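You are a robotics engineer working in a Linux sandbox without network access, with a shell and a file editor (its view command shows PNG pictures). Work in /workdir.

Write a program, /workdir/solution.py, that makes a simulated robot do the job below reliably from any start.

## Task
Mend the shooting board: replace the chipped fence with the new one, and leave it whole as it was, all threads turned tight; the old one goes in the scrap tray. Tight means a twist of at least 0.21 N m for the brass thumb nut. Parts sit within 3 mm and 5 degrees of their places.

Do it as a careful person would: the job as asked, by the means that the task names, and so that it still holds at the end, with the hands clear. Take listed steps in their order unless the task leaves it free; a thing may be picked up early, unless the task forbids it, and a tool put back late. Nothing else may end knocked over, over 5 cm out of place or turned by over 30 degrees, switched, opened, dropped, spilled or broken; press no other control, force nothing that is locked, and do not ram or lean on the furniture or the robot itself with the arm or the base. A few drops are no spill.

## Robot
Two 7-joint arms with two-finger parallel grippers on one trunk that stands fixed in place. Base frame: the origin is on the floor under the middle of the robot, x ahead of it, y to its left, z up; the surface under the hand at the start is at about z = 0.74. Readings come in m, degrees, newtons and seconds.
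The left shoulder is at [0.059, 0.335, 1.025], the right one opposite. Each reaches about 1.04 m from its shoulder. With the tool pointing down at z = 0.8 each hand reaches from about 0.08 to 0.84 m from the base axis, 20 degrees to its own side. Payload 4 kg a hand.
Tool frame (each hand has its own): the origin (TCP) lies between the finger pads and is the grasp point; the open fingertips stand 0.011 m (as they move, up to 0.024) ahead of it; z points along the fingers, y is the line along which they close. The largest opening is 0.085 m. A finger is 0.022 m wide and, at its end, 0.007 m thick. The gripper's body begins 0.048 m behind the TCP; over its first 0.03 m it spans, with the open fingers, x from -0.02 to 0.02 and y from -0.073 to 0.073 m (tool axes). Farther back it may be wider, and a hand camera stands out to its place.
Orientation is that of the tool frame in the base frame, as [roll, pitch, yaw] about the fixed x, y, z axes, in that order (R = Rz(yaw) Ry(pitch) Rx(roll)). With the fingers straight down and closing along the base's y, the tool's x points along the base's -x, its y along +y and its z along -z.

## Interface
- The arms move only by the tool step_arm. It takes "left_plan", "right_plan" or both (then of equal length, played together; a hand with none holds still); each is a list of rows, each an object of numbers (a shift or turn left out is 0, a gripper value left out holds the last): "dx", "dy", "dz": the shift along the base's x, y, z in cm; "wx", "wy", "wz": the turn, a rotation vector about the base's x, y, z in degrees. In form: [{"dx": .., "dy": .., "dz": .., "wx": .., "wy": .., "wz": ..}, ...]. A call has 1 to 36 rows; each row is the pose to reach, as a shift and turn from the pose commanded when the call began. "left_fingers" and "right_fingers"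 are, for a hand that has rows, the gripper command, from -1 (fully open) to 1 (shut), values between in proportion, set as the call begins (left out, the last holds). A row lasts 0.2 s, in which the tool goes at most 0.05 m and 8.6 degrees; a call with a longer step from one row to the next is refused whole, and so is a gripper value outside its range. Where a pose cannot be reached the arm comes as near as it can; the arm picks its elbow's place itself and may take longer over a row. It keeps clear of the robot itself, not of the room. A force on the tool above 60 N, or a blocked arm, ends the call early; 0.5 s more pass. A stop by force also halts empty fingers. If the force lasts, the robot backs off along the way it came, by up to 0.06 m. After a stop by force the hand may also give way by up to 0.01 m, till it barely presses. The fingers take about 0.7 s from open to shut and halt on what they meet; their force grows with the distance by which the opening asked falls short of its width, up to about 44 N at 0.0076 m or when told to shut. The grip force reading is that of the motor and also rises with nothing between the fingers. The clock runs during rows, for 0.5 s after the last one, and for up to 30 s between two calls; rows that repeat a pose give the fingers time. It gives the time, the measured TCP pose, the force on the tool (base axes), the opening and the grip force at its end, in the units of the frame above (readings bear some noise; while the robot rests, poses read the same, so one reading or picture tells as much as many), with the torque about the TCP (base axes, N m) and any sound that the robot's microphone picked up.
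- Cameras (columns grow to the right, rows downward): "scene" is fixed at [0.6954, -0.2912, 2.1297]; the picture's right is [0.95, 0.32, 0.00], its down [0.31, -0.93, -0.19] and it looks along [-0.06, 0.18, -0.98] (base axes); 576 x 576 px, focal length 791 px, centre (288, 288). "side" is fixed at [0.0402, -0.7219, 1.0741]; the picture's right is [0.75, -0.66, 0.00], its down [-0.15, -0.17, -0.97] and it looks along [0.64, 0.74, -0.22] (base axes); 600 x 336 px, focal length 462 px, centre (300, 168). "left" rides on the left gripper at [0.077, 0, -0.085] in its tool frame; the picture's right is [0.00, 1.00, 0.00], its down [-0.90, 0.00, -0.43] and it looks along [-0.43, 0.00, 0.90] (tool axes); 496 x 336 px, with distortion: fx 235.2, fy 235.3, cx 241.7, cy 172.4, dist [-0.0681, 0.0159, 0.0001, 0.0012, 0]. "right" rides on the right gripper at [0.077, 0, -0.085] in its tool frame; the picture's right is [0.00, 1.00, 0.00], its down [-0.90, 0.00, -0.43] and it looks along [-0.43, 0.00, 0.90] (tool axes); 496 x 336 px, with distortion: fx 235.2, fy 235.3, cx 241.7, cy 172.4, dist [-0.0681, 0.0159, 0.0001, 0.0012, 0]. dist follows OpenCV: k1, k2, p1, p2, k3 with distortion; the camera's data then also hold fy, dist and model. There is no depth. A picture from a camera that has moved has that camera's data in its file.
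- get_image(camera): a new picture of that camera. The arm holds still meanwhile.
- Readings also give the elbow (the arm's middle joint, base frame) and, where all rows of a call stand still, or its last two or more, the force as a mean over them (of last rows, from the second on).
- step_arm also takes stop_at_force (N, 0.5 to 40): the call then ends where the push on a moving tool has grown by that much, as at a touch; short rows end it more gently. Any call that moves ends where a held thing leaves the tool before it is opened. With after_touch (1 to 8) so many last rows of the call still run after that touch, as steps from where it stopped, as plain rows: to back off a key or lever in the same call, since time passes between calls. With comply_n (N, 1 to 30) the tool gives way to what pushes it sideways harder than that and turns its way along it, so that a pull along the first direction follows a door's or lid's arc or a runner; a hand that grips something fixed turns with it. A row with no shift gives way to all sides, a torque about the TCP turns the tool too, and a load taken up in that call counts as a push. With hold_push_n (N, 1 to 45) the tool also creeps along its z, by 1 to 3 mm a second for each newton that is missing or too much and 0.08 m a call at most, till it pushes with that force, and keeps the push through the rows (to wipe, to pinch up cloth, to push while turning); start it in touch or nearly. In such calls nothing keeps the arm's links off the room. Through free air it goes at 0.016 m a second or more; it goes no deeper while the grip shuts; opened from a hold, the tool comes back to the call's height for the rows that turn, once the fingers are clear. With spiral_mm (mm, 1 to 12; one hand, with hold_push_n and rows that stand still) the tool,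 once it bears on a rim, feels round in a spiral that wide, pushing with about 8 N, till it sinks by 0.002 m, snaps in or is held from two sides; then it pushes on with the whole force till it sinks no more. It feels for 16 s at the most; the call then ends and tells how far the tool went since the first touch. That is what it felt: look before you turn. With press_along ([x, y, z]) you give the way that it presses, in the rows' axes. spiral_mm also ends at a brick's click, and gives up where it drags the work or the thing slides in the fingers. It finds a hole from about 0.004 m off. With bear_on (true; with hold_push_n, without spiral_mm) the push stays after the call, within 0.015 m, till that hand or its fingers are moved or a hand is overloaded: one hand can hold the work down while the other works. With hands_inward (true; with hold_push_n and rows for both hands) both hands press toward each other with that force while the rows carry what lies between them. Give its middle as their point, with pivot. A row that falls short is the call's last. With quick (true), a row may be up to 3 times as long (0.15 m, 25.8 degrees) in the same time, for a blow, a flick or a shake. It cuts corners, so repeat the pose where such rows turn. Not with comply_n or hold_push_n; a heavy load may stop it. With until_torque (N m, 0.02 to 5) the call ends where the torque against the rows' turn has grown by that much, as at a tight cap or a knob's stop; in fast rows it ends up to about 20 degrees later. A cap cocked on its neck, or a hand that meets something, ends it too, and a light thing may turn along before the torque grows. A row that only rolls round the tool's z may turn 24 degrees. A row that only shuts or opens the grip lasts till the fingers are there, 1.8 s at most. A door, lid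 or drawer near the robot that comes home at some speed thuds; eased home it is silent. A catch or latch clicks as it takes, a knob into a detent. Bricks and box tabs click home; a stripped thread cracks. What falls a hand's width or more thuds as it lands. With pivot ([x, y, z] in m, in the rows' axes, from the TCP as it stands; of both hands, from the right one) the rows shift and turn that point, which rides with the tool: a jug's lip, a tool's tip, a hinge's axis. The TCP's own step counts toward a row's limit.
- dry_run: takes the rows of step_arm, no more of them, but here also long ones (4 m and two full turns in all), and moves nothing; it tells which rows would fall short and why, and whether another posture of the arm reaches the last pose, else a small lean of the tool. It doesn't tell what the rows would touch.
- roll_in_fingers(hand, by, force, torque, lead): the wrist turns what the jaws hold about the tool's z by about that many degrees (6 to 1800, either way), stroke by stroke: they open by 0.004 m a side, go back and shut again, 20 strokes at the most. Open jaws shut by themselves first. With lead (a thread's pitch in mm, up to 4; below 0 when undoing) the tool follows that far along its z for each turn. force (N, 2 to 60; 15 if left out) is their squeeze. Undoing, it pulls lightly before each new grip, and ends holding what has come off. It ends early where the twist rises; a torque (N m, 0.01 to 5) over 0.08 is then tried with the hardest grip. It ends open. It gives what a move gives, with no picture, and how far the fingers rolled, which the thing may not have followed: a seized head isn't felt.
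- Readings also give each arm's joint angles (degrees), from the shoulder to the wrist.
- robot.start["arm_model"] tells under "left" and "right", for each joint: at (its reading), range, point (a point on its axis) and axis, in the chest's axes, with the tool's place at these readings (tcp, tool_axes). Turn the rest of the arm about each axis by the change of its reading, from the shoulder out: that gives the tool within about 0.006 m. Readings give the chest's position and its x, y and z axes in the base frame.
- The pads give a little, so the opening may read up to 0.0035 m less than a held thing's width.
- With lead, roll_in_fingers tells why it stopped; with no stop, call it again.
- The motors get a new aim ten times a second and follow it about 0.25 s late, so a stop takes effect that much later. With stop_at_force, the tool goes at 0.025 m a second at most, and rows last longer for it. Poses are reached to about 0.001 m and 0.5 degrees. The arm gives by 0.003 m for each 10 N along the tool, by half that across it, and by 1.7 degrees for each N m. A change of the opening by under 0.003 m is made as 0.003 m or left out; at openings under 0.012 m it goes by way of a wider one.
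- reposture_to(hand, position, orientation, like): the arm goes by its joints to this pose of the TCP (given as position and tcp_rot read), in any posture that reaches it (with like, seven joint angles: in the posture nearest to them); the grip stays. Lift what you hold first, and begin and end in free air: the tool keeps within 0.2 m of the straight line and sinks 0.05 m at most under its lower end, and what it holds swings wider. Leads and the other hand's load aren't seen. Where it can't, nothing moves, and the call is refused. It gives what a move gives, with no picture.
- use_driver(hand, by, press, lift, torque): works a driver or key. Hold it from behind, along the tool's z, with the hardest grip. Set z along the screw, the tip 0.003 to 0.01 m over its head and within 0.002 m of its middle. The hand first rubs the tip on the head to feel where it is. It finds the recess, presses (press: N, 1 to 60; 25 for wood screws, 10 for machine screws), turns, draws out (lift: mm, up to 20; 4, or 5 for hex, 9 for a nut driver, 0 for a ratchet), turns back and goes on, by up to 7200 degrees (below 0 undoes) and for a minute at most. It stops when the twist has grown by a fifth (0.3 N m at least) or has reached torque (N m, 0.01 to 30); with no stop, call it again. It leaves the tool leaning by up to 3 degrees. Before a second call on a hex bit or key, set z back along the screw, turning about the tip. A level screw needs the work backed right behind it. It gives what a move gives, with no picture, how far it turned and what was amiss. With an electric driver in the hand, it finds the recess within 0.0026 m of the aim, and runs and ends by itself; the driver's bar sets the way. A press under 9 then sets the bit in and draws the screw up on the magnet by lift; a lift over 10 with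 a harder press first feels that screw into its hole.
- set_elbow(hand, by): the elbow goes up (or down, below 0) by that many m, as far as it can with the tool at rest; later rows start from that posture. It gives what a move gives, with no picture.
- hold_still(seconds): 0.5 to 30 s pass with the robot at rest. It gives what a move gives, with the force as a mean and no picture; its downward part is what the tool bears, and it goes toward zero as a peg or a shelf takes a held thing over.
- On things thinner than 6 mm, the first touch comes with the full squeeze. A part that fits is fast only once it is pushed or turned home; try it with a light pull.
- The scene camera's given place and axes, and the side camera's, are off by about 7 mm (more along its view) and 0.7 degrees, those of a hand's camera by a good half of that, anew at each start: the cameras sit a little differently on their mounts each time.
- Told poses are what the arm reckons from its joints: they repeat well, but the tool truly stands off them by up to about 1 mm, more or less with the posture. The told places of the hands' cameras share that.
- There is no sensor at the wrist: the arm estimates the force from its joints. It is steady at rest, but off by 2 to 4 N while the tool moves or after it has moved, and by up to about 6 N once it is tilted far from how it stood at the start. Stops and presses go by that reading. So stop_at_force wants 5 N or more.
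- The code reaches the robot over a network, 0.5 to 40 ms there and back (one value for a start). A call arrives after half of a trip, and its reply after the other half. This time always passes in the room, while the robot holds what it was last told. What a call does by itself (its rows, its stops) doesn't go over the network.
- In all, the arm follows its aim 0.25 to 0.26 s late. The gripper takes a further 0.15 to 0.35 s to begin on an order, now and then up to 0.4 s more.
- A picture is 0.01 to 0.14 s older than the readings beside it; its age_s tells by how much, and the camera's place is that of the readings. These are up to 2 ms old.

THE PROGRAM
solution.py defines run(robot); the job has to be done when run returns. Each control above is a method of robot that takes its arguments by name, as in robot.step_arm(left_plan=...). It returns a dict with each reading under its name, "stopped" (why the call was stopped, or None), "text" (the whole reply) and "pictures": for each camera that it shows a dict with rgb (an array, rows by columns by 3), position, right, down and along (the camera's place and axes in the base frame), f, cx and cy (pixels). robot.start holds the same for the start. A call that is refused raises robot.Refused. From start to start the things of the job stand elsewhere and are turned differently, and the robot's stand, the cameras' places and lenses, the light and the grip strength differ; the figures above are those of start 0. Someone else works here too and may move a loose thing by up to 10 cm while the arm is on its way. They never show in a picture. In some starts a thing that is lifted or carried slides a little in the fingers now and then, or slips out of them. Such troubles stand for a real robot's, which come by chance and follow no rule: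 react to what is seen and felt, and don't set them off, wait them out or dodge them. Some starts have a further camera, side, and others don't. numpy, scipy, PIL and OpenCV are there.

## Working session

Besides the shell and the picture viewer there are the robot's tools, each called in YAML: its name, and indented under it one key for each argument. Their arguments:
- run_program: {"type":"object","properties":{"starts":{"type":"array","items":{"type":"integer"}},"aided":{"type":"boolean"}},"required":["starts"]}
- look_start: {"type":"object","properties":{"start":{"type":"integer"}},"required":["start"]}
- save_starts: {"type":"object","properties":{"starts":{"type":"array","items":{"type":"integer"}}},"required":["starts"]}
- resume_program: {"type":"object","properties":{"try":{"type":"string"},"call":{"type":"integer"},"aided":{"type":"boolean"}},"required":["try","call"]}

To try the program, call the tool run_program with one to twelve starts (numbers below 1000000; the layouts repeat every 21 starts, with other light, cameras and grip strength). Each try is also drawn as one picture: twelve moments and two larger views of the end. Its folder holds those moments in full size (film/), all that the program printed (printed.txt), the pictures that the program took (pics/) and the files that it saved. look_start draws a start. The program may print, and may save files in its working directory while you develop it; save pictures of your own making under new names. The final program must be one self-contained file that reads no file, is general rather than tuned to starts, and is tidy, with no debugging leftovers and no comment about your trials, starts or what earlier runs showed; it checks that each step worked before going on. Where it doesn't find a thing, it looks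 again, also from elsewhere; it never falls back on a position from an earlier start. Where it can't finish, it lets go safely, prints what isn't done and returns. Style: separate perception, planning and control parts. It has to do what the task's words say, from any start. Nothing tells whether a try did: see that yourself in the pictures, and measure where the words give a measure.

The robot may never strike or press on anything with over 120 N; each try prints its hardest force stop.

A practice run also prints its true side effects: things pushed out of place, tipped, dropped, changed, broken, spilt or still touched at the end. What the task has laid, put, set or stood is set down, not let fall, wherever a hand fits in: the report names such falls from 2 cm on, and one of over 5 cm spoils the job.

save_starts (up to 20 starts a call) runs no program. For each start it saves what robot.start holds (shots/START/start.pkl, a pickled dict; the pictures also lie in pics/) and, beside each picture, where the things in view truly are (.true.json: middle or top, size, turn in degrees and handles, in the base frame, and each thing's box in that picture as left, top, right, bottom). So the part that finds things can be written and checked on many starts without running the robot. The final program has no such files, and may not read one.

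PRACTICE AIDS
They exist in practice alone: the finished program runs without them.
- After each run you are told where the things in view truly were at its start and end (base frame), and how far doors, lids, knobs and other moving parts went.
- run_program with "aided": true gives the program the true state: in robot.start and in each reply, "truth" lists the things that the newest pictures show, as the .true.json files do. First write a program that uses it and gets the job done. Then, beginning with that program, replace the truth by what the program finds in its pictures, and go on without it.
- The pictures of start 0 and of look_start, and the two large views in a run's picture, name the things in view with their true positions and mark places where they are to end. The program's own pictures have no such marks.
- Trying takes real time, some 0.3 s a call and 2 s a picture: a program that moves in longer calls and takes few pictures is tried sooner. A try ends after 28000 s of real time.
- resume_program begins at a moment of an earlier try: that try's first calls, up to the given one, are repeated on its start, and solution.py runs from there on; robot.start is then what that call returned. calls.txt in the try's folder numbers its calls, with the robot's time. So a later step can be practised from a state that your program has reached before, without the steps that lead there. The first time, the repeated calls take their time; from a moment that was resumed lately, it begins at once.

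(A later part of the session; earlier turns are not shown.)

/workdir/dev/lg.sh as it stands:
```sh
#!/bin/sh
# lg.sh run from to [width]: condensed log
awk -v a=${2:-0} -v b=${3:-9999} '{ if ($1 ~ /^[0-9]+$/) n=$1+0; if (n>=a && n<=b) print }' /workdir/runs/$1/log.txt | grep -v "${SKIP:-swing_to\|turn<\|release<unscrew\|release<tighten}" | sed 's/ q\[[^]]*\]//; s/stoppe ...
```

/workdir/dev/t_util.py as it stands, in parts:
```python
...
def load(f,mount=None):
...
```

```bash
cd /workdir && dev/lg.sh 025_start49 108 135 250 | grep -v "fit see_board"; echo ...; dev/lg.sh 025_start49 305 353 250
```

```text
 108 298s r _inject<set_fingers<grip n1 p[669.7,-35.3,843.1] h266 e[-0.1,-0.1,-0.0,-0.1,-0.4,0.0] F[-0.2,-1.7,0.9] Tz-0.1 o29.5/42  
 110 306s r _inject<set_fingers<release n1 p[669.9,-35.3,843.9] h146 e[0.1,-0.1,-0.1,-0.0,0.0,-0.2] F[0.5,-1.1,1.1] Tz-0.09 o40.4/0  
 112 312s r _inject<set_fingers<grip n1 p[669.3,-35.4,844.0] h266 e[-0.5,-0.1,0.0,-0.1,-0.3,-0.1] F[-0.4,-2.9,0.8] Tz-0.14 o29.5/42  
 114 316s r _inject<move<comes_up n3 p[669.6,-35.5,847.4] h26 e[-0.5,0.1,-0.4,0.0,0.0,-0.2] F[-0.3,-2.2,-1.3] Tz-0.25 o29.3/42  
 115 317s r _inject<lift<unscrew n1 p[669.6,-35.5,847.2] h26 e[0.0,0.0,-0.6,0.0,0.0,-0.2] F[-0.3,-2.2,-1.3] Tz-0.22 o29.3/42  
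 116 319s r _inject<move<lift n5 p[669.8,-35.3,867.4] h26 e[0.2,0.2,0.2,0.0,0.0,-0.2] F[0.8,-1.1,0.1] Tz-0.29 o29.3/42  
 117 PIC right new[742,-245,752]/-82/0 bar[620,-35,803]/-90/0 nut[580,36,780]/38/0 nut[670,-35,850]/38/0 chi[620,-35,784]/-90/0 board[590,35,781]/-90/0 tray[595,297,756]/-90/0
       fit see_load nut s0.98 c1.00/0.00 m[668.8,-36.9,849.9] y25.9 t0 d[-0.9,-1.7,0.1,0.0,-0.1,-0.0]
#### injected drop of nut ['travel', 'carry_over', 'put']
 118 320s r _inject<travel<carry_over n3 p[657.2,7.4,866.5] h30 e[-0.8,-0.2,-0.7,-0.1,-0.1,0.1] F[1.7,-2.0,0.2] Tz-0.05 o49.2/0  
!!!! Trouble('INJECTED nut')
==== take off the far nut at call 118 t=320 real=316
 119 322s r _inject<travel<_overviews n6 p[634.9,-6.7,966.1] h30 e[-0.2,-0.3,0.3,0.3,0.1,0.1] F[0.1,-0.4,-0.1] Tz-0.2 o85.2/0  
 120 PIC right new[742,-245,752]/-82/0 bar[620,-35,803]/-90/0 nut[580,36,780]/38/0 nut[371,10,755]/77/90 chi[620,-35,784]/-90/0 board[590,35,781]/-90/0 tray[595,297,756]/-90/0
       discover nut s0.86 c1.00/0.00 m[587.2,33.4,796.8] y0.1 t9 0.9s
 121 324s r _inject<travel<find n4 p[586.4,33.6,870.2] h35 e[-0.3,0.1,-0.5,0.0,-0.2,-0.2] F[0.1,0.0,1.8] Tz-0.13 o55.2/0  
 122 PIC right new[742,-245,752]/-82/0 bar[620,-35,803]/-90/0 nut[580,36,780]/38/0 nut[271,-421,755]/-103/90 chi[620,-35,784]/-90/0 board[590,35,781]/-90/0 tray[595,297,756]/-90/0
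       fit see_lying nut s0.30 c1.00/0.00 m[586.3,36.6,796.1] y168.3 t0 d[-0.5,3.1,-0.7,-0.0,-0.0,-0.0]
       discover nut s0.62 c1.00/0.00 m[587.1,38.8,796.1] y-0.5 t11 0.9s
==== take off the clamping bar at call 122 t=324 real=322
 123 327s r _inject<travel<find n6 p[619.3,-35.3,874.1] h0 e[-0.3,0.2,-0.2,0.2,-0.1,0.1] F[0.6,-1.7,0.6] Tz-0.2 o52.0/0 thud, thud, thud, thud 
 124 PIC right new[742,-245,752]/-82/0 bar[620,-35,803]/-90/0 nut[580,36,780]/38/0 nut[905,-751,28]/-21/111 chi[620,-35,784]/-90/0 board[590,35,781]/-90/0 tray[595,297,756]/-90/0
 125 329s r _inject<travel<reach_down n2 p[618.9,-37.0,848.4] h0 e[-0.1,-0.5,-0.1,0.2,-0.1,0.1] F[-0.5,-1.3,0.8] Tz-0.06 o43.9/0  
 126 331s r _inject<move<reach_down n7 p[618.9,-36.5,822.4] h0 e[-0.1,0.0,-0.6,-0.2,0.2,0.1] F[-0.3,-2.2,1.2] Tz0.07 o43.9/0  
 127 333s r _inject<set_fingers<grip n1 p[618.7,-35.9,822.4] h0 e[-0.3,0.6,-0.6,-0.1,0.2,0.1] F[-1.0,0.8,0.9] Tz-0.07 o26.0/42  
 128 333s r _inject<lift<take n1 p[618.7,-35.9,822.4] h0 e[0.0,0.0,-0.6,-0.2,0.2,0.1] F[-0.8,-0.4,0.6] Tz-0.06 o26.0/42  
 129 336s r _inject<move<lift n13 p[619.1,-36.4,879.3] h0 e[0.4,-0.5,0.3,-0.2,0.2,0.1] F[-0.2,-0.6,1.0] Tz-0.22 o26.0/42  
 130 PIC right new[742,-245,752]/-82/0 bar[620,-36,860]/-90/0 nut[580,36,780]/38/0 nut[372,-1180,8]/136/0 chi[620,-35,784]/-90/0 board[590,35,781]/-90/0 tray[595,297,756]/-90/0
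       fit see_load clamping bar s0.87 c0.97/0.00 m[618.9,-37.8,860.4] y0.3 t0 d[-0.4,-1.3,0.1,-0.0,-0.3,0.2]
 131 339s r _inject<travel<carry_over n9 p[619.9,-101.5,828.9] h-0 e[0.5,-0.3,0.1,-0.2,-0.0,-0.3] F[0.4,-1.1,-0.6] Tz0.05 o26.0/42  
 132 PIC right new[742,-245,752]/-82/0 bar[621,-101,809]/-90/0 nut[580,36,780]/38/0 nut[372,-1180,8]/136/0 chi[620,-35,784]/-90/0 board[590,35,781]/-90/0 tray[595,297,756]/-90/0
       fit see_load clamping bar s0.90 c0.98/0.00 m[619.8,-103.0,810.0] y-0.2 t0 d[0.2,-0.0,0.0,0.0,-0.0,-0.0]
 133 342s r _inject<move<touch_down n14 p[619.4,-100.6,798.9] h0 e[0.1,0.6,0.1,-0.1,-0.0,0.3] F[-0.2,-0.9,2.2] Tz-0.06 o26.0/42  STOP13 the force on the tool changed by as much as was asked
 134 343s r _inject<ease_down<touch_down n1 p[619.6,-100.7,798.7] h0 e[0.3,0.5,1.4,-0.2,-0.1,0.2] F[-1.2,-1.0,3.0] Tz-0.1 o26.0/41  
 135 344s r _inject<ease_down<touch_down n1 p[619.7,-100.7,798.7] h0 e[0.4,0.5,2.9,-0.1,-0.1,0.2] F[-1.5,-1.7,5.5] Tz-0.14 o26.0/42  
...
 305 538s r _inject<ease_down<slide_on n1 p[619.3,-35.4,829.2] h-0 e[0.4,-0.3,0.3,0.2,-0.4,-0.3] F[0.8,-1.8,1.3] Tz-0.06 o26.0/42  
 306 539s r _inject<ease_down<slide_on n1 p[619.0,-35.4,827.1] h-0 e[0.1,-0.3,-0.3,0.2,-0.4,-0.3] F[0.1,-0.5,1.0] Tz-0.02 o26.0/42  
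 307 540s r _inject<ease_down<slide_on n1 p[619.1,-35.6,825.6] h-0 e[0.2,-0.5,-0.3,0.2,-0.4,-0.3] F[-0.4,-1.3,0.5] Tz0.08 o26.0/41  
 308 540s r _inject<ease_down<slide_on n1 p[619.0,-35.5,824.2] h-0 e[0.1,-0.4,-0.2,0.2,-0.4,-0.3] F[-0.3,-1.6,1.5] Tz0.1 o26.0/42  
 309 541s r _inject<ease_down<slide_on n1 p[618.9,-35.6,823.2] h-0 e[-0.0,-0.5,0.3,0.2,-0.4,-0.3] F[0.7,-1.2,1.1] Tz0.0 o26.0/41  
 310 542s r _inject<ease_down<slide_on n1 p[619.4,-35.4,823.1] h-0 e[0.5,-0.3,1.7,0.1,-0.5,-0.3] F[-1.7,-1.4,5.4] Tz-0.04 o26.0/42  
 311 543s r _inject<set_fingers<release n1 p[619.3,-35.5,823.1] h-0 e[0.4,-0.4,1.7,0.1,-0.4,-0.3] F[-0.5,-1.7,1.5] Tz0.03 o36.7/0  
 312 545s r _inject<move<back_off n6 p[619.3,-34.7,881.4] h-0 e[-0.1,0.1,0.1,0.1,-0.2,-0.2] F[-0.3,-1.2,-0.5] Tz-0.23 o36.7/0  
 313 PIC right new[620,-35,784]/-90/0 bar[620,-36,803]/-90/0 nut[580,36,780]/38/0 nut[372,-1180,8]/136/0 chi[596,296,758]/-103/0 board[590,35,781]/-90/0 tray[595,297,756]/-90/0
       fit see_board board s0.98 c0.99/0.00 m[588.6,33.5,756.4] y0.1 t0 d[-0.1,0.0,0.4,0.0,0.1,-0.0]
       fit is_seen_in_place clamping bar s0.97 c0.99/0.00 m[619.1,-36.8,804.6] y-0.0 t1 d[0.4,-0.4,1.3,0.0,-1.0,-0.1]
==== screw on and tighten the far nut at call 313 t=545 real=503
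 314 547s r _inject<travel<find n6 p[586.5,37.6,871.5] h35 e[-0.0,-0.3,-0.4,0.0,-0.0,0.0] F[-0.8,-1.9,0.3] Tz-0.21 o55.6/0  
 315 PIC right new[620,-35,784]/-90/0 bar[620,-36,803]/-90/0 nut[580,36,780]/38/0 nut[372,-1180,8]/136/0 chi[596,296,758]/-103/0 board[590,35,781]/-90/0 tray[595,297,756]/-90/0
       fit see_lying nut s0.25 c1.00/0.00 m[586.9,38.4,797.4] y-147.9 t0 d[0.4,0.5,-0.6,0.0,-0.0,-0.0]
       discover nut s0.85 c1.00/0.00 m[583.5,36.6,788.0] y0.2 t7 1.3s
 316 551s r _inject<travel<reach_down n3 p[578.8,33.0,836.1] h35 e[0.3,-0.1,0.9,0.4,0.0,0.0] F[-0.4,-0.8,0.5] Tz-0.08 o47.5/0  
 317 552s r _inject<move<reach_down n5 p[578.2,33.8,815.4] h35 e[-0.3,0.7,-0.6,0.3,0.1,0.0] F[-1.4,-2.0,1.3] Tz0.04 o47.5/0  
 318 554s r _inject<set_fingers<grip n1 p[578.2,33.8,815.6] h35 e[-0.3,0.7,-0.4,0.1,-0.3,0.0] F[-0.2,-1.6,0.8] Tz-0.08 o0.0/34  
 319 555s r _inject<set_fingers<take n1 p[578.2,33.8,815.5] h35 e[-0.3,0.7,-0.5,0.1,-0.3,0.0] F[-0.2,-1.5,0.8] Tz-0.11 o48.0/0  
 320 556s r _inject<move<back_off n3 p[575.1,31.1,845.3] h35 e[0.0,0.4,-0.4,0.1,-0.3,0.0] F[-0.2,-0.7,0.5] Tz-0.15 o48.0/0  
!!!! Trouble('the fingers did not close on the nut')
==== screw on and tighten the far nut at call 320 t=556 real=511
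 321 557s r _inject<travel<find n3 p[583.4,36.3,861.6] h35 e[0.2,-0.2,-0.4,-0.2,-0.3,-0.0] F[1.1,-1.1,0.3] Tz-0.12 o55.9/0  
 322 PIC right new[620,-35,784]/-90/0 bar[620,-36,803]/-90/0 nut[580,36,780]/38/0 nut[372,-1180,8]/136/0 chi[596,296,758]/-103/0 board[590,35,781]/-90/0 tray[595,297,756]/-90/0
       fit see_lying nut s1.00 c0.00/0.00 m[582.1,35.7,788.1] y-157.6 t0 d[-1.1,-0.8,0.1,-0.0,0.0,-0.0]
       discover nut s0.96 c1.00/0.00 m[581.2,35.2,783.5] y0.2 t3 0.5s
 323 562s r _inject<set_fingers<drag n1 p[583.5,36.2,861.8] h35 e[0.2,-0.2,0.0,-0.0,-0.1,-0.0] F[1.1,-1.1,0.3] Tz-0.14 o0.0/34  
 324 566s r _inject<travel<drag n17 p[580.8,35.6,832.2] h-85 e[-0.3,0.5,-0.1,0.2,-0.2,-0.0] F[-0.3,-1.1,0.9] Tz0.0 o0.0/34  
 325 568s r _inject<move<touch_down n8 p[580.9,35.1,812.8] h-85 e[-0.2,-0.0,0.5,0.2,-0.2,0.1] F[-0.6,-1.5,2.1] Tz0.04 o0.0/34  
 326 569s r _inject<ease_down<touch_down n1 p[580.9,35.2,812.8] h-85 e[-0.2,0.1,2.0,0.2,-0.2,0.1] F[-1.2,-2.0,4.3] Tz0.04 o0.0/32  
 327 570s r _inject<move<drag n2 p[580.9,35.2,812.8] h-85 e[-0.2,0.1,2.0,0.2,-0.2,0.1] F[-1.2,-1.9,4.3] Tz0.03 o0.0/32  
 329 579s r _inject<move<drag n52 p[565.1,197.5,810.4] h-85 e[-1.1,-0.1,-0.4,0.0,-0.3,-0.1] F[-0.2,-0.9,-0.1] Tz-0.2 o0.0/34  
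 330 582s r _inject<move<drag n2 p[562.9,196.9,839.9] h-85 e[-3.3,-0.7,-0.9,0.4,-0.7,-0.1] F[-1.3,-1.0,1.7] Tz-0.17 o0.0/34  
 331 588s r _inject<travel<find n31 p[549.5,220.9,855.3] h49 e[-1.1,0.4,0.2,-0.0,0.1,0.2] F[-1.1,-0.5,0.1] Tz-0.09 o55.2/0  
 332 PIC right new[620,-35,784]/-90/0 bar[620,-36,803]/-90/0 nut[577,61,784]/30/42 nut[372,-1180,8]/136/0 chi[596,296,758]/-103/0 tray[595,297,756]/-90/0 board[590,35,781]/-90/0
       fit see_lying nut s0.17 c0.00/0.00 m[563.6,234.0,783.7] y-144.4 t0 d[0.8,-0.2,0.2,0.0,0.0,-0.0]
       discover nut none 1.0s
 333 591s r _inject<travel<_overviews n4 p[531.7,199.8,961.3] h49 e[-0.9,-0.4,-0.2,-0.0,0.1,0.1] F[-0.3,0.0,1.4] Tz-0.09 o85.2/0  
 334 PIC right new[620,-35,784]/-90/0 bar[620,-36,803]/-90/0 nut[577,61,784]/30/42 nut[372,-1180,8]/136/0 chi[596,296,758]/-103/0 tray[595,297,756]/-90/0 board[590,35,781]/-90/0
       discover nut none 0.6s
 335 594s r _inject<travel<_overviews n9 p[512.6,120.3,1084.9] h-0 e[-0.6,0.3,0.4,0.1,-0.0,-0.4] F[-0.2,-0.7,0.2] Tz0.04 o85.2/0  
 336 PIC right new[620,-35,784]/-90/0 bar[620,-36,803]/-90/0 nut[577,61,784]/30/42 nut[372,-1180,8]/136/0 chi[596,296,758]/-103/0 board[590,35,781]/-90/0 tray[595,297,756]/-90/0
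       discover nut s0.76 c1.00/0.00 m[575.8,58.8,783.0] y120.5 t48 0.8s
 337 597s r _inject<travel<find n9 p[575.2,60.8,854.9] h37 e[0.0,-0.1,-1.1,0.1,0.2,-0.0] F[-0.1,-1.7,1.4] Tz-0.18 o55.2/0  
 338 PIC right new[620,-35,784]/-90/0 bar[620,-36,803]/-90/0 nut[577,61,784]/30/42 nut[372,-1180,8]/136/0 chi[596,296,758]/-103/0 board[590,35,781]/-90/0 tray[595,297,756]/-90/0
       fit see_lying nut s0.84 c0.95/0.00 m[576.5,59.5,784.5] y106.8 t46 d[0.6,0.6,1.6,0.0,0.0,-0.0]
       discover nut s0.96 c1.00/0.00 m[576.0,59.6,784.1] y95.4 t43 0.7s
 339 600s r _inject<travel<reach_down n10 p[575.8,62.3,838.5] h103 e[0.0,0.5,-0.3,-0.1,-0.0,0.1] F[-0.6,-0.9,0.6] Tz-0.01 o48.0/0  
 340 603s r _inject<move<reach_down n9 p[575.7,61.9,801.5] h103 e[-0.1,0.1,-0.1,-0.1,0.1,0.1] F[-0.1,-1.5,1.0] Tz0.05 o48.0/0  
 341 604s r _inject<set_fingers<grip n1 p[575.8,62.0,801.9] h103 e[0.0,0.2,0.3,-0.1,0.1,0.1] F[-0.5,-1.4,0.8] Tz0.06 o29.5/42  
 342 605s r _inject<lift<take n1 p[575.8,62.0,801.9] h103 e[0.0,0.0,0.0,-0.1,0.1,0.1] F[-0.5,-1.4,0.9] Tz0.03 o29.5/42  
 343 607s r _inject<move<lift n9 p[575.7,61.4,838.0] h103 e[-0.1,-0.6,0.4,-0.1,-0.0,0.1] F[-0.8,-1.4,0.1] Tz-0.41 o29.5/42  
 344 PIC right new[620,-35,784]/-90/0 bar[620,-36,803]/-90/0 nut[576,61,820]/30/42 nut[372,-1180,8]/136/0 chi[596,296,758]/-103/0 board[590,35,781]/-90/0 tray[595,297,756]/-90/0
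       fit see_load nut s0.95 c0.77/0.00 m[575.5,59.3,820.2] y102.7 t46 d[-0.7,0.2,-0.8,0.0,0.0,-0.0]
 345 610s r _inject<travel<carry_over n10 p[570.9,-19.9,867.8] h64 e[-0.7,-0.1,0.8,0.0,0.1,0.0] F[0.0,-1.2,0.8] Tz-0.1 o29.5/42  
#### injected drop of nut ['travel', 'carry_over', 'put']
 346 611s r _inject<travel<carry_over n3 p[570.1,-50.7,869.4] h49 e[0.0,-0.2,0.9,0.2,0.2,0.0] F[-0.8,-1.2,0.2] Tz-0.05 o49.6/0  
!!!! Trouble('INJECTED nut')
==== screw on and tighten the far nut at call 346 t=611 real=554
 347 614s r _inject<travel<_overviews n10 p[572.9,-46.1,968.4] h29 e[-0.3,-0.1,0.9,0.0,-0.1,-0.2] F[0.1,-1.7,0.7] Tz-0.09 o85.2/0  
 348 PIC right new[620,-35,784]/-90/0 bar[621,-36,803]/-90/0 nut[403,556,755]/-88/90 nut[372,-1180,8]/136/0 chi[596,296,758]/-103/0 board[590,35,781]/-90/0 tray[595,297,756]/-90/0
       discover nut none 0.8s
 349 617s r _inject<travel<_overviews n8 p[513.1,-50.8,1085.4] h-0 e[-0.1,-0.8,0.9,0.1,0.1,-0.1] F[0.2,-1.9,1.1] Tz-0.12 o85.2/0  
 350 PIC right new[620,-35,784]/-90/0 bar[621,-36,803]/-90/0 nut[403,536,755]/-88/90 nut[372,-1180,8]/136/0 chi[596,296,758]/-103/0 board[590,35,781]/-90/0 tray[595,297,756]/-90/0
       discover nut none 1.4s
 351 619s r _inject<travel<_overviews n6 p[513.2,119.7,1083.5] h-0 e[-0.0,-0.3,-1.0,-0.0,0.1,0.0] F[-1.2,-1.2,1.0] Tz-0.05 o85.2/0  
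 352 PIC right new[620,-35,784]/-90/0 bar[621,-36,803]/-90/0 nut[403,536,755]/-88/90 nut[372,-1180,8]/136/0 chi[596,296,758]/-103/0 board[590,35,781]/-90/0 tray[595,297,756]/-90/0
       discover nut s0.85 c0.79/0.00 m[399.3,532.3,756.2] y-175.4 t84 1.7s
!!!! Trouble('the nut is out of reach')
==== screw on and tighten the far nut at call 352 t=619 real=563
!!!! Trouble('the nut is out of reach')
==== screw on and tighten the far nut at call 352 t=619 real=563
!!!! Trouble('the nut is out of reach')
==== screw on and tighten the far nut at call 352 t=619 real=563
!!!! Trouble('the nut is out of reach')
==== screw on and tighten the far nut at call 352 t=619 real=563
!!!! Trouble('the nut is out of reach')
==== screw on and tighten the far nut at call 352 t=619 real=563
!!!! Trouble('the nut is out of reach')
==== screw on and tighten the far nut at call 352 t=619 real=563
!!!! Trouble('the nut is out of reach')
==== screw on and tighten the far nut at call 352 t=619 real=563
!!!! Trouble('the nut is out of reach')
==== other at call 352 t=619 real=563
 353 621s l _inject<travel<park n2 p[380.1,335.1,1035.9] h0 e[0.1,-0.1,-0.1,-0.0,0.1,0.1] F[-0.8,-2.1,-1.5] Tz-0.05 o85.2/0  
==== other at call 353 t=621 real=564
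```

```bash
cd /workdir && SKIP=zzz dev/lg.sh 025_start38 0 16 250; grep -m12 " q\[" runs/025_start38/log.txt | sed 's/.* q\[/q[/' | cut -c1-60; echo; dev/lg.sh 025_start51 181 226 230 | grep -v travel; echo; dev/lg.sh 025_start48 280 292 250;  dev/lg.sh 025_start49 186 198 250
```

```text
==== find the board, the scrap tray and the new fence at call 0 t=0 real=0
   1 5s l _inject<travel<park n24 p[379.8,335.4,1036.7] h-0 e[-0.2,0.0,0.7,-0.1,-0.1,-0.0] F[-1.1,1.0,0.2] Tz0.16 o85.3/0  
   2 11s r _inject<travel<park n24 p[380.5,-328.2,1036.1] h-0 e[0.5,-1.0,0.1,0.1,0.1,-0.2] F[0.5,0.6,-0.3] Tz0.1 o85.3/0  
   3 12s r _inject<move<unwind n2 p[380.6,-328.0,1036.1] h-0 e[0.4,-0.3,0.1,0.1,0.0,-0.0] F[0.5,0.6,-0.4] Tz0.1 o85.3/0  
   4 REPOSTURE time: 17.6 left_position: [0.3798, 0.3352, 1.0366] left_tcp_rot: [179.9, -0.1, -0.1] left_force: [-0.1, 3.0, 0.1] left_ft_torque: [-0.51, 0.17, 0.09]  [123.9, -3.1, 124.3, 106.8, 2.8, 71.5, -0.5]
   5 20s r _inject<travel<_overviews n9 p[512.9,-49.0,1084.2] h-0 e[-0.3,1.0,-0.3,0.1,0.2,-0.2] F[-1.3,-2.1,-0.3] Tz0.0 o85.3/0  
   6 PIC right new[671,-325,752]/111/0 bar[670,-135,803]/-90/0 nut[620,-135,818]/-90/0 nut[720,-135,818]/-90/0 chi[670,-135,784]/-90/0 board[640,-65,781]/-90/0 tray[645,197,756]/-90/0
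       discover board s0.89 c0.95/0.02 m[640.2,-64.9,756.0] y-0.3 t0 0.6s
   7 22s r _inject<travel<calibrate n14 p[523.0,-48.5,1064.4] h-8 e[0.4,-0.9,0.1,0.4,-0.4,-0.3] F[-1.8,-0.3,1.9] Tz0.13 o85.3/0  
!!!! FellShort('the right hand did not get to where it was sent')
==== find the board, the scrap tray and the new fence at call 7 t=22 real=13
   8 23s l _inject<travel<park n2 p[379.8,335.1,1035.6] h-0 e[-0.2,-0.3,-0.4,-0.1,-0.1,-0.1] F[-1.6,2.7,-1.4] Tz-0.06 o85.3/0  
   9 25s r _inject<travel<park n9 p[380.0,-328.4,1036.0] h-0 e[0.0,-1.2,0.0,0.2,-0.3,-0.4] F[-0.1,-0.7,-0.4] Tz-0.09 o85.3/0  
  10 26s r _inject<move<unwind n2 p[380.2,-328.1,1036.1] h-0 e[0.2,-0.3,0.1,-0.0,-0.1,-0.2] F[-0.1,-0.7,-0.5] Tz-0.09 o85.3/0  
  11 REPOSTURE time: 32.3 left_position: [0.3799, 0.3352, 1.0357] left_tcp_rot: [179.9, -0.1, -0.1] left_force: [0.2, 0.8, 1.4] left_ft_torque: [-0.03, 0.23, -0.06]  [-1.2, 3.1, -1.8, 105.3, 0.3, 71.7, -0.5]
  12 35s r _inject<travel<calibrate n11 p[605.0,-31.0,891.8] h-78 e[0.4,0.3,0.8,-0.1,-0.1,-0.0] F[-1.4,0.9,0.4] Tz0.02 o85.3/0  
  13 PIC right new[671,-325,752]/111/0 bar[670,-135,803]/-90/0 nut[620,-135,818]/-90/0 nut[720,-135,818]/-90/0 chi[670,-135,784]/-90/0 board[640,-65,781]/-90/0 tray[645,197,756]/-90/0
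  14 39s r _inject<travel<calibrate n14 p[549.8,-133.2,891.0] h22 e[-0.5,-0.6,0.0,0.1,0.0,-0.2] F[1.0,0.4,0.2] Tz-0.14 o85.3/0  
  15 PIC right new[671,-325,752]/111/0 bar[670,-135,803]/-90/0 nut[620,-135,818]/-90/0 nut[720,-135,818]/-90/0 chi[670,-135,784]/-90/0 board[640,-65,781]/-90/0 tray[645,197,756]/-90/0
  16 42s r _inject<travel<calibrate n14 p[659.5,-168.4,890.9] h122 e[0.0,0.1,-0.1,0.0,0.1,0.3] F[0.3,-0.2,0.0] Tz-0.02 o85.3/0  
q[-3,2,-2,105,0,71,1]  
q[116,-3,116,106,3,71,-1]  
q[116,-3,116,106,3,71,-1]  
q[175,-26,113,86,47,72,-68]  
q[175,-45,91,83,68,92,-87]  
q[-3,3,-2,105,0,71,1]  
q[122,-53,61,107,46,100,-64]  
q[122,-53,61,107,46,100,-64]  
q[36,50,17,58,-14,73,-98]  
q[17,37,-6,82,4,59,-3]  
q[3,53,-29,57,24,75,93]  
q[37,16,-4,84,20,60,-48]  

 181 390s r _inject<set_fingers<grip n1 p[720.6,-134.5,823.8] h0 e[0.2,0.1,0.6,-0.0,0.1,0.2] F[-0.7,1.8,3.1] Tz0.07 o26.0/33  
 182 391s r _inject<lift<take n1 p[720.6,-134.5,823.8] h0 e[0.0,0.0,0.0,-0.0,0.1,0.1] F[-0.5,1.8,3.2] Tz0.06 o26.0/33  
#### injected drop of clamping bar ['move', 'lift', 'take']
 183 392s r _inject<move<lift n3 p[720.6,-134.6,838.2] h0 e[0.0,-0.1,0.3,0.0,0.0,0.1] F[0.2,1.0,2.3] Tz-0.09 o46.0/0  
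!!!! Trouble('INJECTED clamping bar')
==== take off the clamping bar at call 183 t=392 real=374
 185 PIC right new[553,-356,752]/20/0 bar[719,-135,803]/-90/0 nut[679,-64,780]/-21/0 nut[748,-65,780]/-23/0 chi[720,-135,784]/-90/0 board[690,-65,781]/-90/0 tray[695,197,756]/-90/0
       discover clamping bar s0.61 c0.98/0.00 m[719.0,-136.6,809.7] y0.6 t23 4.2s
 187 PIC right new[553,-356,752]/20/0 bar[719,-135,803]/-90/0 nut[679,-64,780]/-21/0 nut[748,-65,780]/-23/0 chi[720,-135,784]/-90/0 board[690,-65,781]/-90/0 tray[695,197,756]/-90/0
       discover clamping bar s0.69 c0.93/0.03 m[717.5,-129.2,803.2] y1.2 t1 3.7s
 189 PIC right new[553,-356,752]/20/0 bar[719,-135,803]/-90/0 nut[679,-64,780]/-21/0 nut[748,-65,780]/-23/0 chi[720,-135,784]/-90/0 board[690,-65,781]/-90/0 tray[695,197,756]/-90/0
       fit see_lying clamping bar s0.43 c0.55/0.61 m[718.6,-128.9,804.6] y0.3 t0 d[1.1,0.2,1.4,0.0,0.0,-1.0]
       discover clamping bar s0.56 c0.91/0.00 m[724.2,-134.7,815.9] y0.1 t5 2.9s
 191 PIC right new[553,-356,752]/20/0 bar[719,-135,803]/-90/0 nut[679,-64,780]/-21/0 nut[748,-65,780]/-23/0 chi[720,-135,784]/-90/0 board[690,-65,781]/-90/0 tray[695,197,756]/-90/0
       discover clamping bar s0.71 c0.82/0.02 m[726.7,-134.9,811.4] y-0.2 t16 2.9s
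 193 PIC right new[553,-356,752]/20/0 bar[719,-135,803]/-90/0 nut[679,-64,780]/-21/0 nut[748,-65,780]/-23/0 chi[720,-135,784]/-90/0 board[690,-65,781]/-90/0 tray[695,197,756]/-90/0
       discover clamping bar s0.72 c0.92/0.00 m[717.7,-129.3,803.8] y1.7 t1 3.8s
 195 PIC right new[553,-356,752]/20/0 bar[719,-135,803]/-90/0 nut[679,-64,780]/-21/0 nut[748,-65,780]/-23/0 chi[720,-135,784]/-90/0 board[690,-65,781]/-90/0 tray[695,197,756]/-90/0
       discover clamping bar s0.93 c0.99/0.00 m[717.7,-136.2,799.9] y-0.8 t6 2.1s
 197 PIC right new[553,-356,752]/20/0 bar[719,-135,803]/-90/0 nut[679,-64,780]/-21/0 nut[748,-65,780]/-23/0 chi[720,-135,784]/-90/0 tray[695,197,756]/-90/0
       discover clamping bar s0.94 c0.81/0.00 m[724.1,-130.3,797.2] y176.2 t7 2.7s
 199 PIC right new[553,-356,752]/20/0 bar[719,-135,803]/-90/0 nut[679,-64,780]/-21/0 nut[748,-65,780]/-23/0 chi[720,-135,784]/-90/0 tray[695,197,756]/-90/0 board[690,-65,781]/-90/0
       discover clamping bar s0.97 c0.98/0.00 m[718.9,-131.9,804.1] y-0.3 t3 0.8s
 201 PIC right new[553,-356,752]/20/0 bar[719,-135,803]/-90/0 nut[679,-64,780]/-21/0 nut[748,-65,780]/-23/0 chi[720,-135,784]/-90/0 tray[695,197,756]/-90/0
       discover clamping bar s0.41 c0.83/0.00 m[277.5,-583.0,753.2] y90.1 t34 2.3s
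 203 PIC right new[553,-356,752]/20/0 bar[719,-135,803]/-90/0 nut[679,-64,780]/-21/0 nut[748,-65,780]/-23/0 chi[720,-135,784]/-90/0 tray[695,197,756]/-90/0
       discover clamping bar s0.80 c0.95/0.46 m[381.4,-718.0,791.0] y95.1 t89 2.1s
 205 PIC right new[553,-356,752]/20/0 bar[719,-135,803]/-90/0 nut[679,-64,780]/-21/0 nut[748,-65,780]/-23/0 chi[720,-135,784]/-90/0 tray[695,197,756]/-90/0
       fit see_lying clamping bar s0.00 c0.05/0.07 m[382.7,-718.1,791.4] y95.0 t91 d[1.3,-0.1,0.4,-0.0,0.0,-0.0]
       discover clamping bar s0.40 c0.59/0.15 m[377.1,-672.9,739.8] y0.5 t44 1.8s
 207 PIC right new[553,-356,752]/20/0 bar[719,-135,803]/-90/0 nut[679,-64,780]/-21/0 nut[748,-65,780]/-23/0 chi[720,-135,784]/-90/0 tray[695,197,756]/-90/0
       discover clamping bar none 1.5s
 209 PIC right new[553,-356,752]/20/0 bar[719,-135,803]/-90/0 nut[679,-64,780]/-21/0 nut[748,-65,780]/-23/0 chi[720,-135,784]/-90/0 tray[695,197,756]/-90/0
       discover clamping bar s0.78 c0.97/0.49 m[381.0,-717.5,790.5] y95.2 t89 2.2s
 211 PIC right new[553,-356,752]/20/0 bar[719,-135,803]/-90/0 nut[679,-64,780]/-21/0 nut[748,-65,780]/-23/0 chi[720,-135,784]/-90/0 tray[695,197,756]/-90/0
       discover clamping bar s0.72 c0.99/0.00 m[718.4,-133.3,804.0] y-179.6 t1 2.9s
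 213 PIC right new[553,-356,752]/20/0 bar[719,-135,803]/-90/0 nut[679,-64,780]/-21/0 nut[748,-65,780]/-23/0 chi[720,-135,784]/-90/0 board[690,-65,781]/-90/0 tray[695,197,756]/-90/0
       discover clamping bar s0.89 c0.89/0.03 m[722.6,-121.5,787.4] y0.4 t89 2.5s
 215 PIC right new[553,-356,752]/20/0 bar[719,-135,803]/-90/0 nut[679,-64,780]/-21/0 nut[748,-65,780]/-23/0 chi[720,-135,784]/-90/0 tray[695,197,756]/-90/0
       discover clamping bar s0.16 c1.00/0.00 m[246.1,-581.7,772.6] y61.1 t23 2.4s
 217 PIC right new[553,-356,752]/20/0 bar[719,-135,803]/-90/0 nut[679,-64,780]/-21/0 nut[748,-65,780]/-23/0 chi[720,-135,784]/-90/0 board[690,-65,781]/-90/0 tray[695,197,756]/-90/0
       discover clamping bar s0.93 c0.97/0.00 m[720.1,-133.9,803.6] y0.1 t1 1.4s
 219 PIC right new[553,-356,752]/20/0 bar[719,-135,803]/-90/0 nut[679,-64,780]/-21/0 nut[748,-65,780]/-23/0 chi[720,-135,784]/-90/0 tray[695,197,756]/-90/0 board[690,-65,781]/-90/0
       discover clamping bar s0.97 c0.97/0.00 m[718.8,-130.4,806.4] y-0.4 t2 0.7s
 220 PIC scene new[553,-356,752]/20/0 bar[719,-135,803]/-90/0 nut[679,-64,780]/-21/0 nut[748,-65,780]/-23/0 chi[720,-135,784]/-90/0 tray[695,197,756]/-90/0 board[690,-65,781]/-90/0
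       discover clamping bar s0.93 c1.00/0.00 m[720.2,-133.5,801.6] y-0.7 t2 0.6s
!!!! Trouble('the clamping bar is nowhere to be seen')
==== take off the clamping bar at call 220 t=462 real=462
 222 PIC right new[553,-356,752]/20/0 bar[719,-135,803]/-90/0 nut[679,-64,780]/-21/0 nut[748,-65,780]/-23/0 chi[720,-135,784]/-90/0 tray[695,197,756]/-90/0
       discover clamping bar none 1.1s
 224 PIC right new[553,-356,752]/20/0 bar[719,-135,803]/-90/0 nut[679,-64,780]/-21/0 nut[748,-65,780]/-23/0 chi[720,-135,784]/-90/0 tray[695,197,756]/-90/0
       discover clamping bar s0.80 c0.96/0.38 m[381.7,-719.3,790.7] y95.2 t89 2.6s
 226 PIC right new[553,-356,752]/20/0 bar[719,-135,803]/-90/0 nut[679,-64,780]/-21/0 nut[748,-65,780]/-23/0 chi[720,-135,784]/-90/0 tray[695,197,756]/-90/0
       fit see_lying clamping bar s0.07 c0.06/0.06 m[382.2,-720.0,789.7] y95.2 t91 d[0.5,-0.8,-1.0,-0.1,-0.0,0.0]
       discover clamping bar s0.29 c0.51/0.00 m[562.8,-682.1,749.3] y0.6 t86 2.2s

 280 526s l _inject<move<set_down n2 p[696.0,199.0,771.7] h-0 e[0.1,-0.2,0.6,0.0,-0.0,-0.1] F[-1.4,-0.3,1.5] Tz-0.04 o38.1/41  
 281 527s l _inject<set_fingers<release n1 p[695.7,199.0,770.8] h-0 e[-0.2,-0.2,-0.3,0.0,-0.0,-0.1] F[-0.8,0.4,0.9] Tz-0.03 o49.3/0  
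 282 528s l _inject<move<back_off n5 p[695.7,199.3,826.6] h-0 e[0.2,0.2,0.5,0.0,-0.0,-0.1] F[-1.9,-1.4,0.7] Tz0.06 o49.3/0  
 283 PIC left new[617,-373,752]/32/0 bar[720,-201,779]/-90/0 nut[680,-66,780]/38/0 nut[750,-61,780]/-26/0 chi[695,198,758]/-90/0 tray[695,197,756]/-90/0 board[690,-65,781]/-90/0
       fit see_lying chipped fence s0.93 c1.00/0.00 m[696.2,198.8,757.5] y179.7 t0 d[0.2,0.2,-0.5,0.0,0.1,-0.3]
==== fit the new fence at call 283 t=528 real=485
 284 532s l _inject<travel<park n15 p[379.5,334.7,1036.5] h0 e[-0.5,-0.6,0.5,-0.1,-0.1,0.1] F[-2.3,0.6,1.4] Tz0.21 o85.1/0  
 285 535s r _inject<travel<find n12 p[617.8,-377.9,820.1] h-57 e[0.0,-0.2,-0.5,0.0,0.1,-0.0] F[0.1,-2.5,1.4] Tz0.07 o64.0/0  
 286 PIC right new[617,-373,752]/32/0 bar[720,-201,779]/-90/0 nut[680,-66,780]/38/0 nut[750,-61,780]/-26/0 chi[695,198,758]/-90/0 board[690,-65,781]/-90/0 tray[695,197,756]/-90/0
       fit see_lying new fence s0.12 c0.99/0.00 m[617.2,-376.5,752.4] y122.4 t0 d[-0.6,1.2,2.7,0.1,0.0,-0.1]
       discover new fence s1.00 c1.00/0.00 m[614.8,-372.8,752.6] y122.5 t0 1.2s
 287 537s r _inject<travel<reach_down n2 p[614.5,-371.9,799.5] h-57 e[-0.2,0.6,-0.4,-0.1,-0.3,0.1] F[-0.8,-1.3,0.6] Tz0.05 o56.0/0  
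 288 538s r _inject<move<reach_down n8 p[615.6,-371.8,783.3] h-57 e[1.0,0.5,0.0,-0.0,-0.2,0.0] F[0.5,-1.4,0.6] Tz-0.15 o56.0/0  STOP7 the force on the tool changed by as much as was asked
 289 539s r _inject<move<reach_down n2 p[615.0,-373.2,812.9] h-57 e[0.4,-0.9,-0.4,0.0,-0.2,0.0] F[-0.4,-0.7,0.1] Tz0.04 o56.0/0  
!!!! Trouble('the fingers met something on their way down')
==== fit the new fence at call 289 t=539 real=493
 290 540s l _inject<travel<park n2 p[379.9,334.5,1036.3] h0 e[-0.1,-0.8,0.3,-0.0,0.0,0.1] F[-2.0,0.9,1.5] Tz0.09 o85.1/0  
 291 542s r _inject<travel<find n2 p[614.4,-373.1,822.8] h-57 e[-0.3,-0.6,-0.2,-0.0,-0.1,0.0] F[-1.5,-1.5,-0.4] Tz0.03 o64.0/0  
 292 PIC right new[542,-353,752]/34/0 bar[720,-201,779]/-90/0 nut[680,-66,780]/38/0 nut[750,-61,780]/-26/0 chi[695,198,758]/-90/0 board[690,-65,781]/-90/0 tray[695,197,756]/-90/0
       fit see_lying new fence s0.02 c0.00/0.00 m[614.2,-373.8,751.8] y122.8 t0 d[-0.5,-1.3,-0.2,0.0,-0.0,0.3]
       discover new fence s0.96 c1.00/0.00 m[540.0,-353.7,752.6] y124.0 t0 0.6s
 186 PIC left new[742,-245,752]/-82/0 bar[620,-101,779]/-90/0 nut[580,36,780]/38/0 nut[372,-1180,8]/136/0 chi[596,296,758]/-103/0 tray[595,297,756]/-90/0 board[590,35,781]/-90/0
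       discover chipped fence s0.93 c0.99/0.00 m[595.7,296.8,756.8] y167.3 t1 1.4s
 187 421s l _inject<travel<find n5 p[595.4,296.9,827.5] h-12 e[-0.3,0.1,-0.3,-0.2,0.1,0.3] F[-1.2,-1.8,-0.7] Tz0.01 o64.0/0  
 188 PIC left new[742,-245,752]/-82/0 bar[620,-101,779]/-90/0 nut[580,36,780]/38/0 nut[372,-1180,8]/136/0 chi[596,296,758]/-103/0 tray[595,297,756]/-90/0 board[590,35,781]/-90/0
       fit see_lying chipped fence s0.93 c0.99/0.00 m[595.9,297.2,757.6] y167.4 t0 d[0.1,0.5,0.8,-0.0,0.1,0.0]
==== fit the new fence at call 188 t=421 real=401
 189 424s l _inject<travel<park n12 p[379.5,335.4,1036.2] h0 e[-0.5,0.2,0.2,0.0,0.0,0.2] F[1.0,-1.0,0.2] Tz-0.11 o85.2/0  
 190 428s r _inject<travel<find n14 p[744.1,-248.2,818.4] h9 e[0.2,0.6,-0.2,-0.1,0.2,-0.4] F[0.4,0.1,1.1] Tz-0.04 o64.0/0  
 191 PIC right new[739,-267,752]/-81/0 bar[620,-101,779]/-90/0 nut[580,36,780]/38/0 nut[372,-1180,8]/136/0 chi[596,296,758]/-103/0 board[590,35,781]/-90/0 tray[595,297,756]/-90/0
       fit see_lying new fence s1.00 c1.00/0.00 m[741.4,-249.7,753.1] y8.5 t0 d[-2.5,-0.9,5.4,-0.0,0.1,-0.5]
 192 429s r _inject<travel<reach_down n2 p[740.6,-250.1,800.3] h8 e[-0.3,-0.3,0.4,-0.1,-0.3,0.0] F[0.2,-1.4,0.6] Tz-0.08 o55.9/0  
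 193 431s r _inject<move<reach_down n8 p[741.2,-249.4,782.6] h8 e[0.4,0.5,0.1,-0.3,-0.2,-0.1] F[0.1,-1.3,1.7] Tz-0.06 o55.9/0  STOP7 the force on the tool changed by as much as was asked
 194 432s r _inject<move<reach_down n2 p[741.4,-250.1,813.1] h8 e[0.6,-0.2,0.6,-0.2,-0.2,-0.2] F[0.7,-1.8,0.9] Tz-0.15 o55.9/0  
!!!! Trouble('the fingers met something on their way down')
==== fit the new fence at call 194 t=432 real=407
 195 433s l _inject<travel<park n2 p[379.9,335.3,1036.0] h0 e[-0.1,0.1,0.0,-0.0,0.1,0.1] F[0.5,-2.1,-1.8] Tz-0.03 o85.2/0  
 196 434s r _inject<travel<find n2 p[740.4,-250.1,822.9] h8 e[-0.5,-0.3,-0.1,-0.2,-0.2,-0.2] F[0.4,-1.2,0.0] Tz0.0 o64.0/0  
 197 PIC right new[732,-308,752]/-77/0 bar[620,-101,779]/-90/0 nut[580,36,780]/38/0 nut[372,-1180,8]/136/0 chi[596,296,758]/-103/0 board[590,35,781]/-90/0 tray[595,297,756]/-90/0
       fit see_lying new fence s0.00 c0.00/0.00 m[741.0,-251.2,752.1] y7.7 t0 d[0.2,-1.4,0.1,0.0,-0.0,-0.7]
       discover new fence s0.80 c1.00/0.00 m[731.1,-316.1,746.1] y13.7 t25 1.9s
 198 438s r _inject<travel<find n8 p[731.3,-316.8,816.7] h14 e[0.2,-0.7,-0.4,0.2,0.1,-0.0] F[1.1,-0.5,1.3] Tz-0.06 o64.0/0  
```

```bash
cd /workdir && for d in runs/02[245]_*; do echo "$(basename $d) $(grep -m2 'travel<park' $d/log.txt | sed 's/.* q\[/q[/' | cut -d' ' -f1 | tr '\n' ' ') $(grep -c REPOSTURE $d/log.txt)"; done; python3 - <<'E'
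import pickle,glob
for s in range(0,40,3):
    d=pickle.load(open(f'/workdir/shots/{s}/start.pkl','rb'))
    print(s,d['right_joint angles'],d['left_joint angles'],d['chest position'])
print(d['arm_model']['right']['range'])
E
grep -n "^ *[34] " runs/025_start38/calls.txt | cut -c1-600
```

```text
022_start21 q[-5,3,-4,105,0,71,1] q[67,36,111,107,-34,88,50]  0
022_start22 q[-12,3,-12,105,0,71,0] q[67,36,111,107,-33,88,49]  0
022_start23 q[9,2,11,105,0,71,1] q[63,43,116,107,-38,94,57]  0
022_start24 q[-9,3,-8,105,0,71,0] q[67,37,111,107,-34,88,50]  0
022_start25 q[-1,2,0,105,0,71,1] q[68,35,110,107,-32,86,47]  0
022_start26 q[0,2,2,105,0,71,1] q[66,36,111,107,-34,88,50]  0
022_start27 q[8,2,10,105,0,71,2] q[69,32,108,107,-31,84,44]  0
022_start28 q[-9,3,-8,105,0,71,0] q[68,34,109,107,-32,86,47]  0
022_start29 q[4,2,6,105,0,71,1] q[67,36,111,107,-33,87,49]  0
022_start30 q[-4,3,-3,105,0,71,1] q[65,41,114,107,-37,92,54]  0
022_start31 q[-24,3,-24,105,1,71,0] q[67,37,111,107,-34,88,50]  0
022_start33 q[5,2,6,105,0,71,1] q[63,43,115,107,-38,94,56]  0
024_start34 q[-6,3,-4,105,0,71,0] q[-5,3,-4,105,0,71,0]  0
024_start35 q[-3,2,-2,105,0,71,0] q[60,48,118,106,-40,98,61]  0
024_start36 q[-6,3,-5,105,0,71,1] q[66,38,112,107,-35,89,52]  0
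024_start37 q[8,2,10,105,0,71,2] q[67,37,112,107,-34,89,50]  0
024_start38 q[-3,2,-2,105,0,71,1] q[-3,3,-2,105,0,71,1]  0
024_start39 q[5,2,7,105,0,71,1] q[66,39,113,107,-36,90,52]  0
024_start40 q[-19,3,-19,105,1,71,0] q[66,38,112,107,-35,89,51]  0
024_start41 q[-5,3,-4,105,0,71,1] q[66,37,111,107,-34,89,50]  0
024_start42 q[4,2,5,105,0,71,1] q[65,40,113,107,-36,91,53]  0
024_start45 q[-1,3,0,105,0,71,1] q[-1,3,0,105,0,71,1]  0
024_start46 q[-39,5,-40,104,3,71,-3] q[68,34,109,107,-32,86,47]  0
024_start52 q[-3,3,-2,105,0,71,1] q[66,37,111,106,-34,88,50]  0
025_start34 q[-6,3,-4,105,0,71,0] q[-19,3,-18,105,1,71,0]  1
025_start35 q[-3,2,-2,105,0,71,0] q[-40,5,-43,104,4,71,-3]  2
025_start37 q[9,2,10,106,0,71,1] q[-42,5,-44,104,4,71,-3]  2
025_start38 q[-3,2,-2,105,0,71,1] q[116,-3,116,106,3,71,-1]  4
025_start43 q[2,2,3,105,0,71,1] q[118,-3,117,106,3,71,-1]  3
025_start44 q[17,2,20,106,-1,71,2] q[21,2,24,106,-1,71,2]  2
025_start45 q[-1,3,0,105,0,71,1] q[-20,3,-20,104,1,71,-1]  2
025_start47 q[-7,3,-6,105,0,71,0] q[-22,3,-22,105,1,71,0]  2
025_start48 q[-7,3,-7,105,0,71,0] q[-29,4,-30,104,2,71,-1]  2
025_start49 q[-3,3,-2,105,0,71,0] q[-27,4,-28,104,1,71,-1]  1
025_start50 q[-3,3,-2,105,0,71,1] q[-40,5,-43,104,3,71,-3]  2
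025_start51 q[0,2,0,105,0,71,1] q[-46,6,-49,104,4,71,-4]  1
0 [-29.0, 40.0, -60.2, 80.3, 34.6, 79.4, 148.6] [-11.1, 29.9, -47.3, 78.6, 21.8, 80.9, 144.4] [-0.0002, -0.0002, 1.0247]
3 [-39.8, 31.7, -78.8, 83.7, 31.0, 89.4, 142.6] [14.4, 20.4, -22.9, 78.0, 7.9, 83.1, 143.1] [-0.0001, 0.0, 1.0249]
6 [-43.0, 38.5, -85.5, 91.8, 38.5, 85.7, 135.4] [8.1, 19.9, -30.4, 76.5, 9.9, 86.2, 142.4] [0.0, 0.0001, 1.025]
9 [-42.6, 30.8, -80.3, 83.8, 30.3, 90.4, 144.1] [9.3, 34.1, -30.5, 68.2, 16.8, 81.8, 142.2] [0.0, 0.0001, 1.0247]
12 [-39.8, 29.3, -76.6, 81.4, 28.5, 90.9, 145.6] [1.9, 24.1, -41.7, 82.4, 15.9, 79.4, 136.1] [0.0, 0.0001, 1.0248]
15 [-30.5, 28.3, -66.2, 80.5, 25.7, 87.4, 145.9] [-4.8, 22.3, -27.6, 82.3, 10.3, 78.0, 156.8] [0.0001, -0.0, 1.0247]
18 [-17.0, 28.1, -51.7, 78.6, 21.8, 83.5, 146.2] [14.1, 22.8, -25.4, 80.8, 9.8, 78.6, 140.2] [0.0001, 0.0003, 1.0247]
21 [-38.4, 39.3, -68.2, 82.7, 36.4, 82.2, 150.0] [-6.6, 27.6, -35.0, 85.7, 16.3, 71.8, 149.6] [0.0, 0.0001, 1.0249]
24 [-29.5, 28.6, -64.9, 81.7, 25.7, 85.6, 145.4] [-5.1, 31.5, -41.6, 79.1, 20.9, 77.1, 143.2] [0.0001, -0.0003, 1.0248]
27 [-50.0, 34.5, -89.1, 89.3, 34.6, 90.0, 141.1] [19.5, 23.9, -20.5, 78.3, 8.3, 79.3, 140.1] [-0.0001, -0.0001, 1.0248]
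30 [-39.7, 37.7, -82.5, 89.9, 37.4, 85.5, 135.7] [0.5, 33.7, -37.3, 78.1, 20.4, 75.0, 141.6] [-0.0, -0.0001, 1.0248]
33 [26.8, 24.5, 51.8, 93.3, -20.0, 72.0, -151.3] [24.3, 19.0, -25.6, 86.7, 8.3, 76.2, 129.5] [-0.0, 0.0001, 1.0248]
36 [-26.4, 30.8, -61.9, 86.3, 27.4, 79.3, 142.7] [0.0, 17.2, -34.3, 85.0, 9.7, 80.8, 145.4] [0.0, -0.0, 1.0248]
39 [-28.7, 29.9, -65.8, 82.0, 27.2, 85.3, 143.6] [16.6, 21.5, -22.2, 74.4, 8.0, 85.6, 142.0] [0.0001, -0.0, 1.0249]
[[-175.0, 175.0], [-126.0, 126.0], [-175.0, 175.0], [2.0, 145.0], [-175.0, 175.0], [-117.0, 117.0], [-175.0, 175.0]]
3:3 11.6 s step_arm
4:4 17.6 s reposture_to
```

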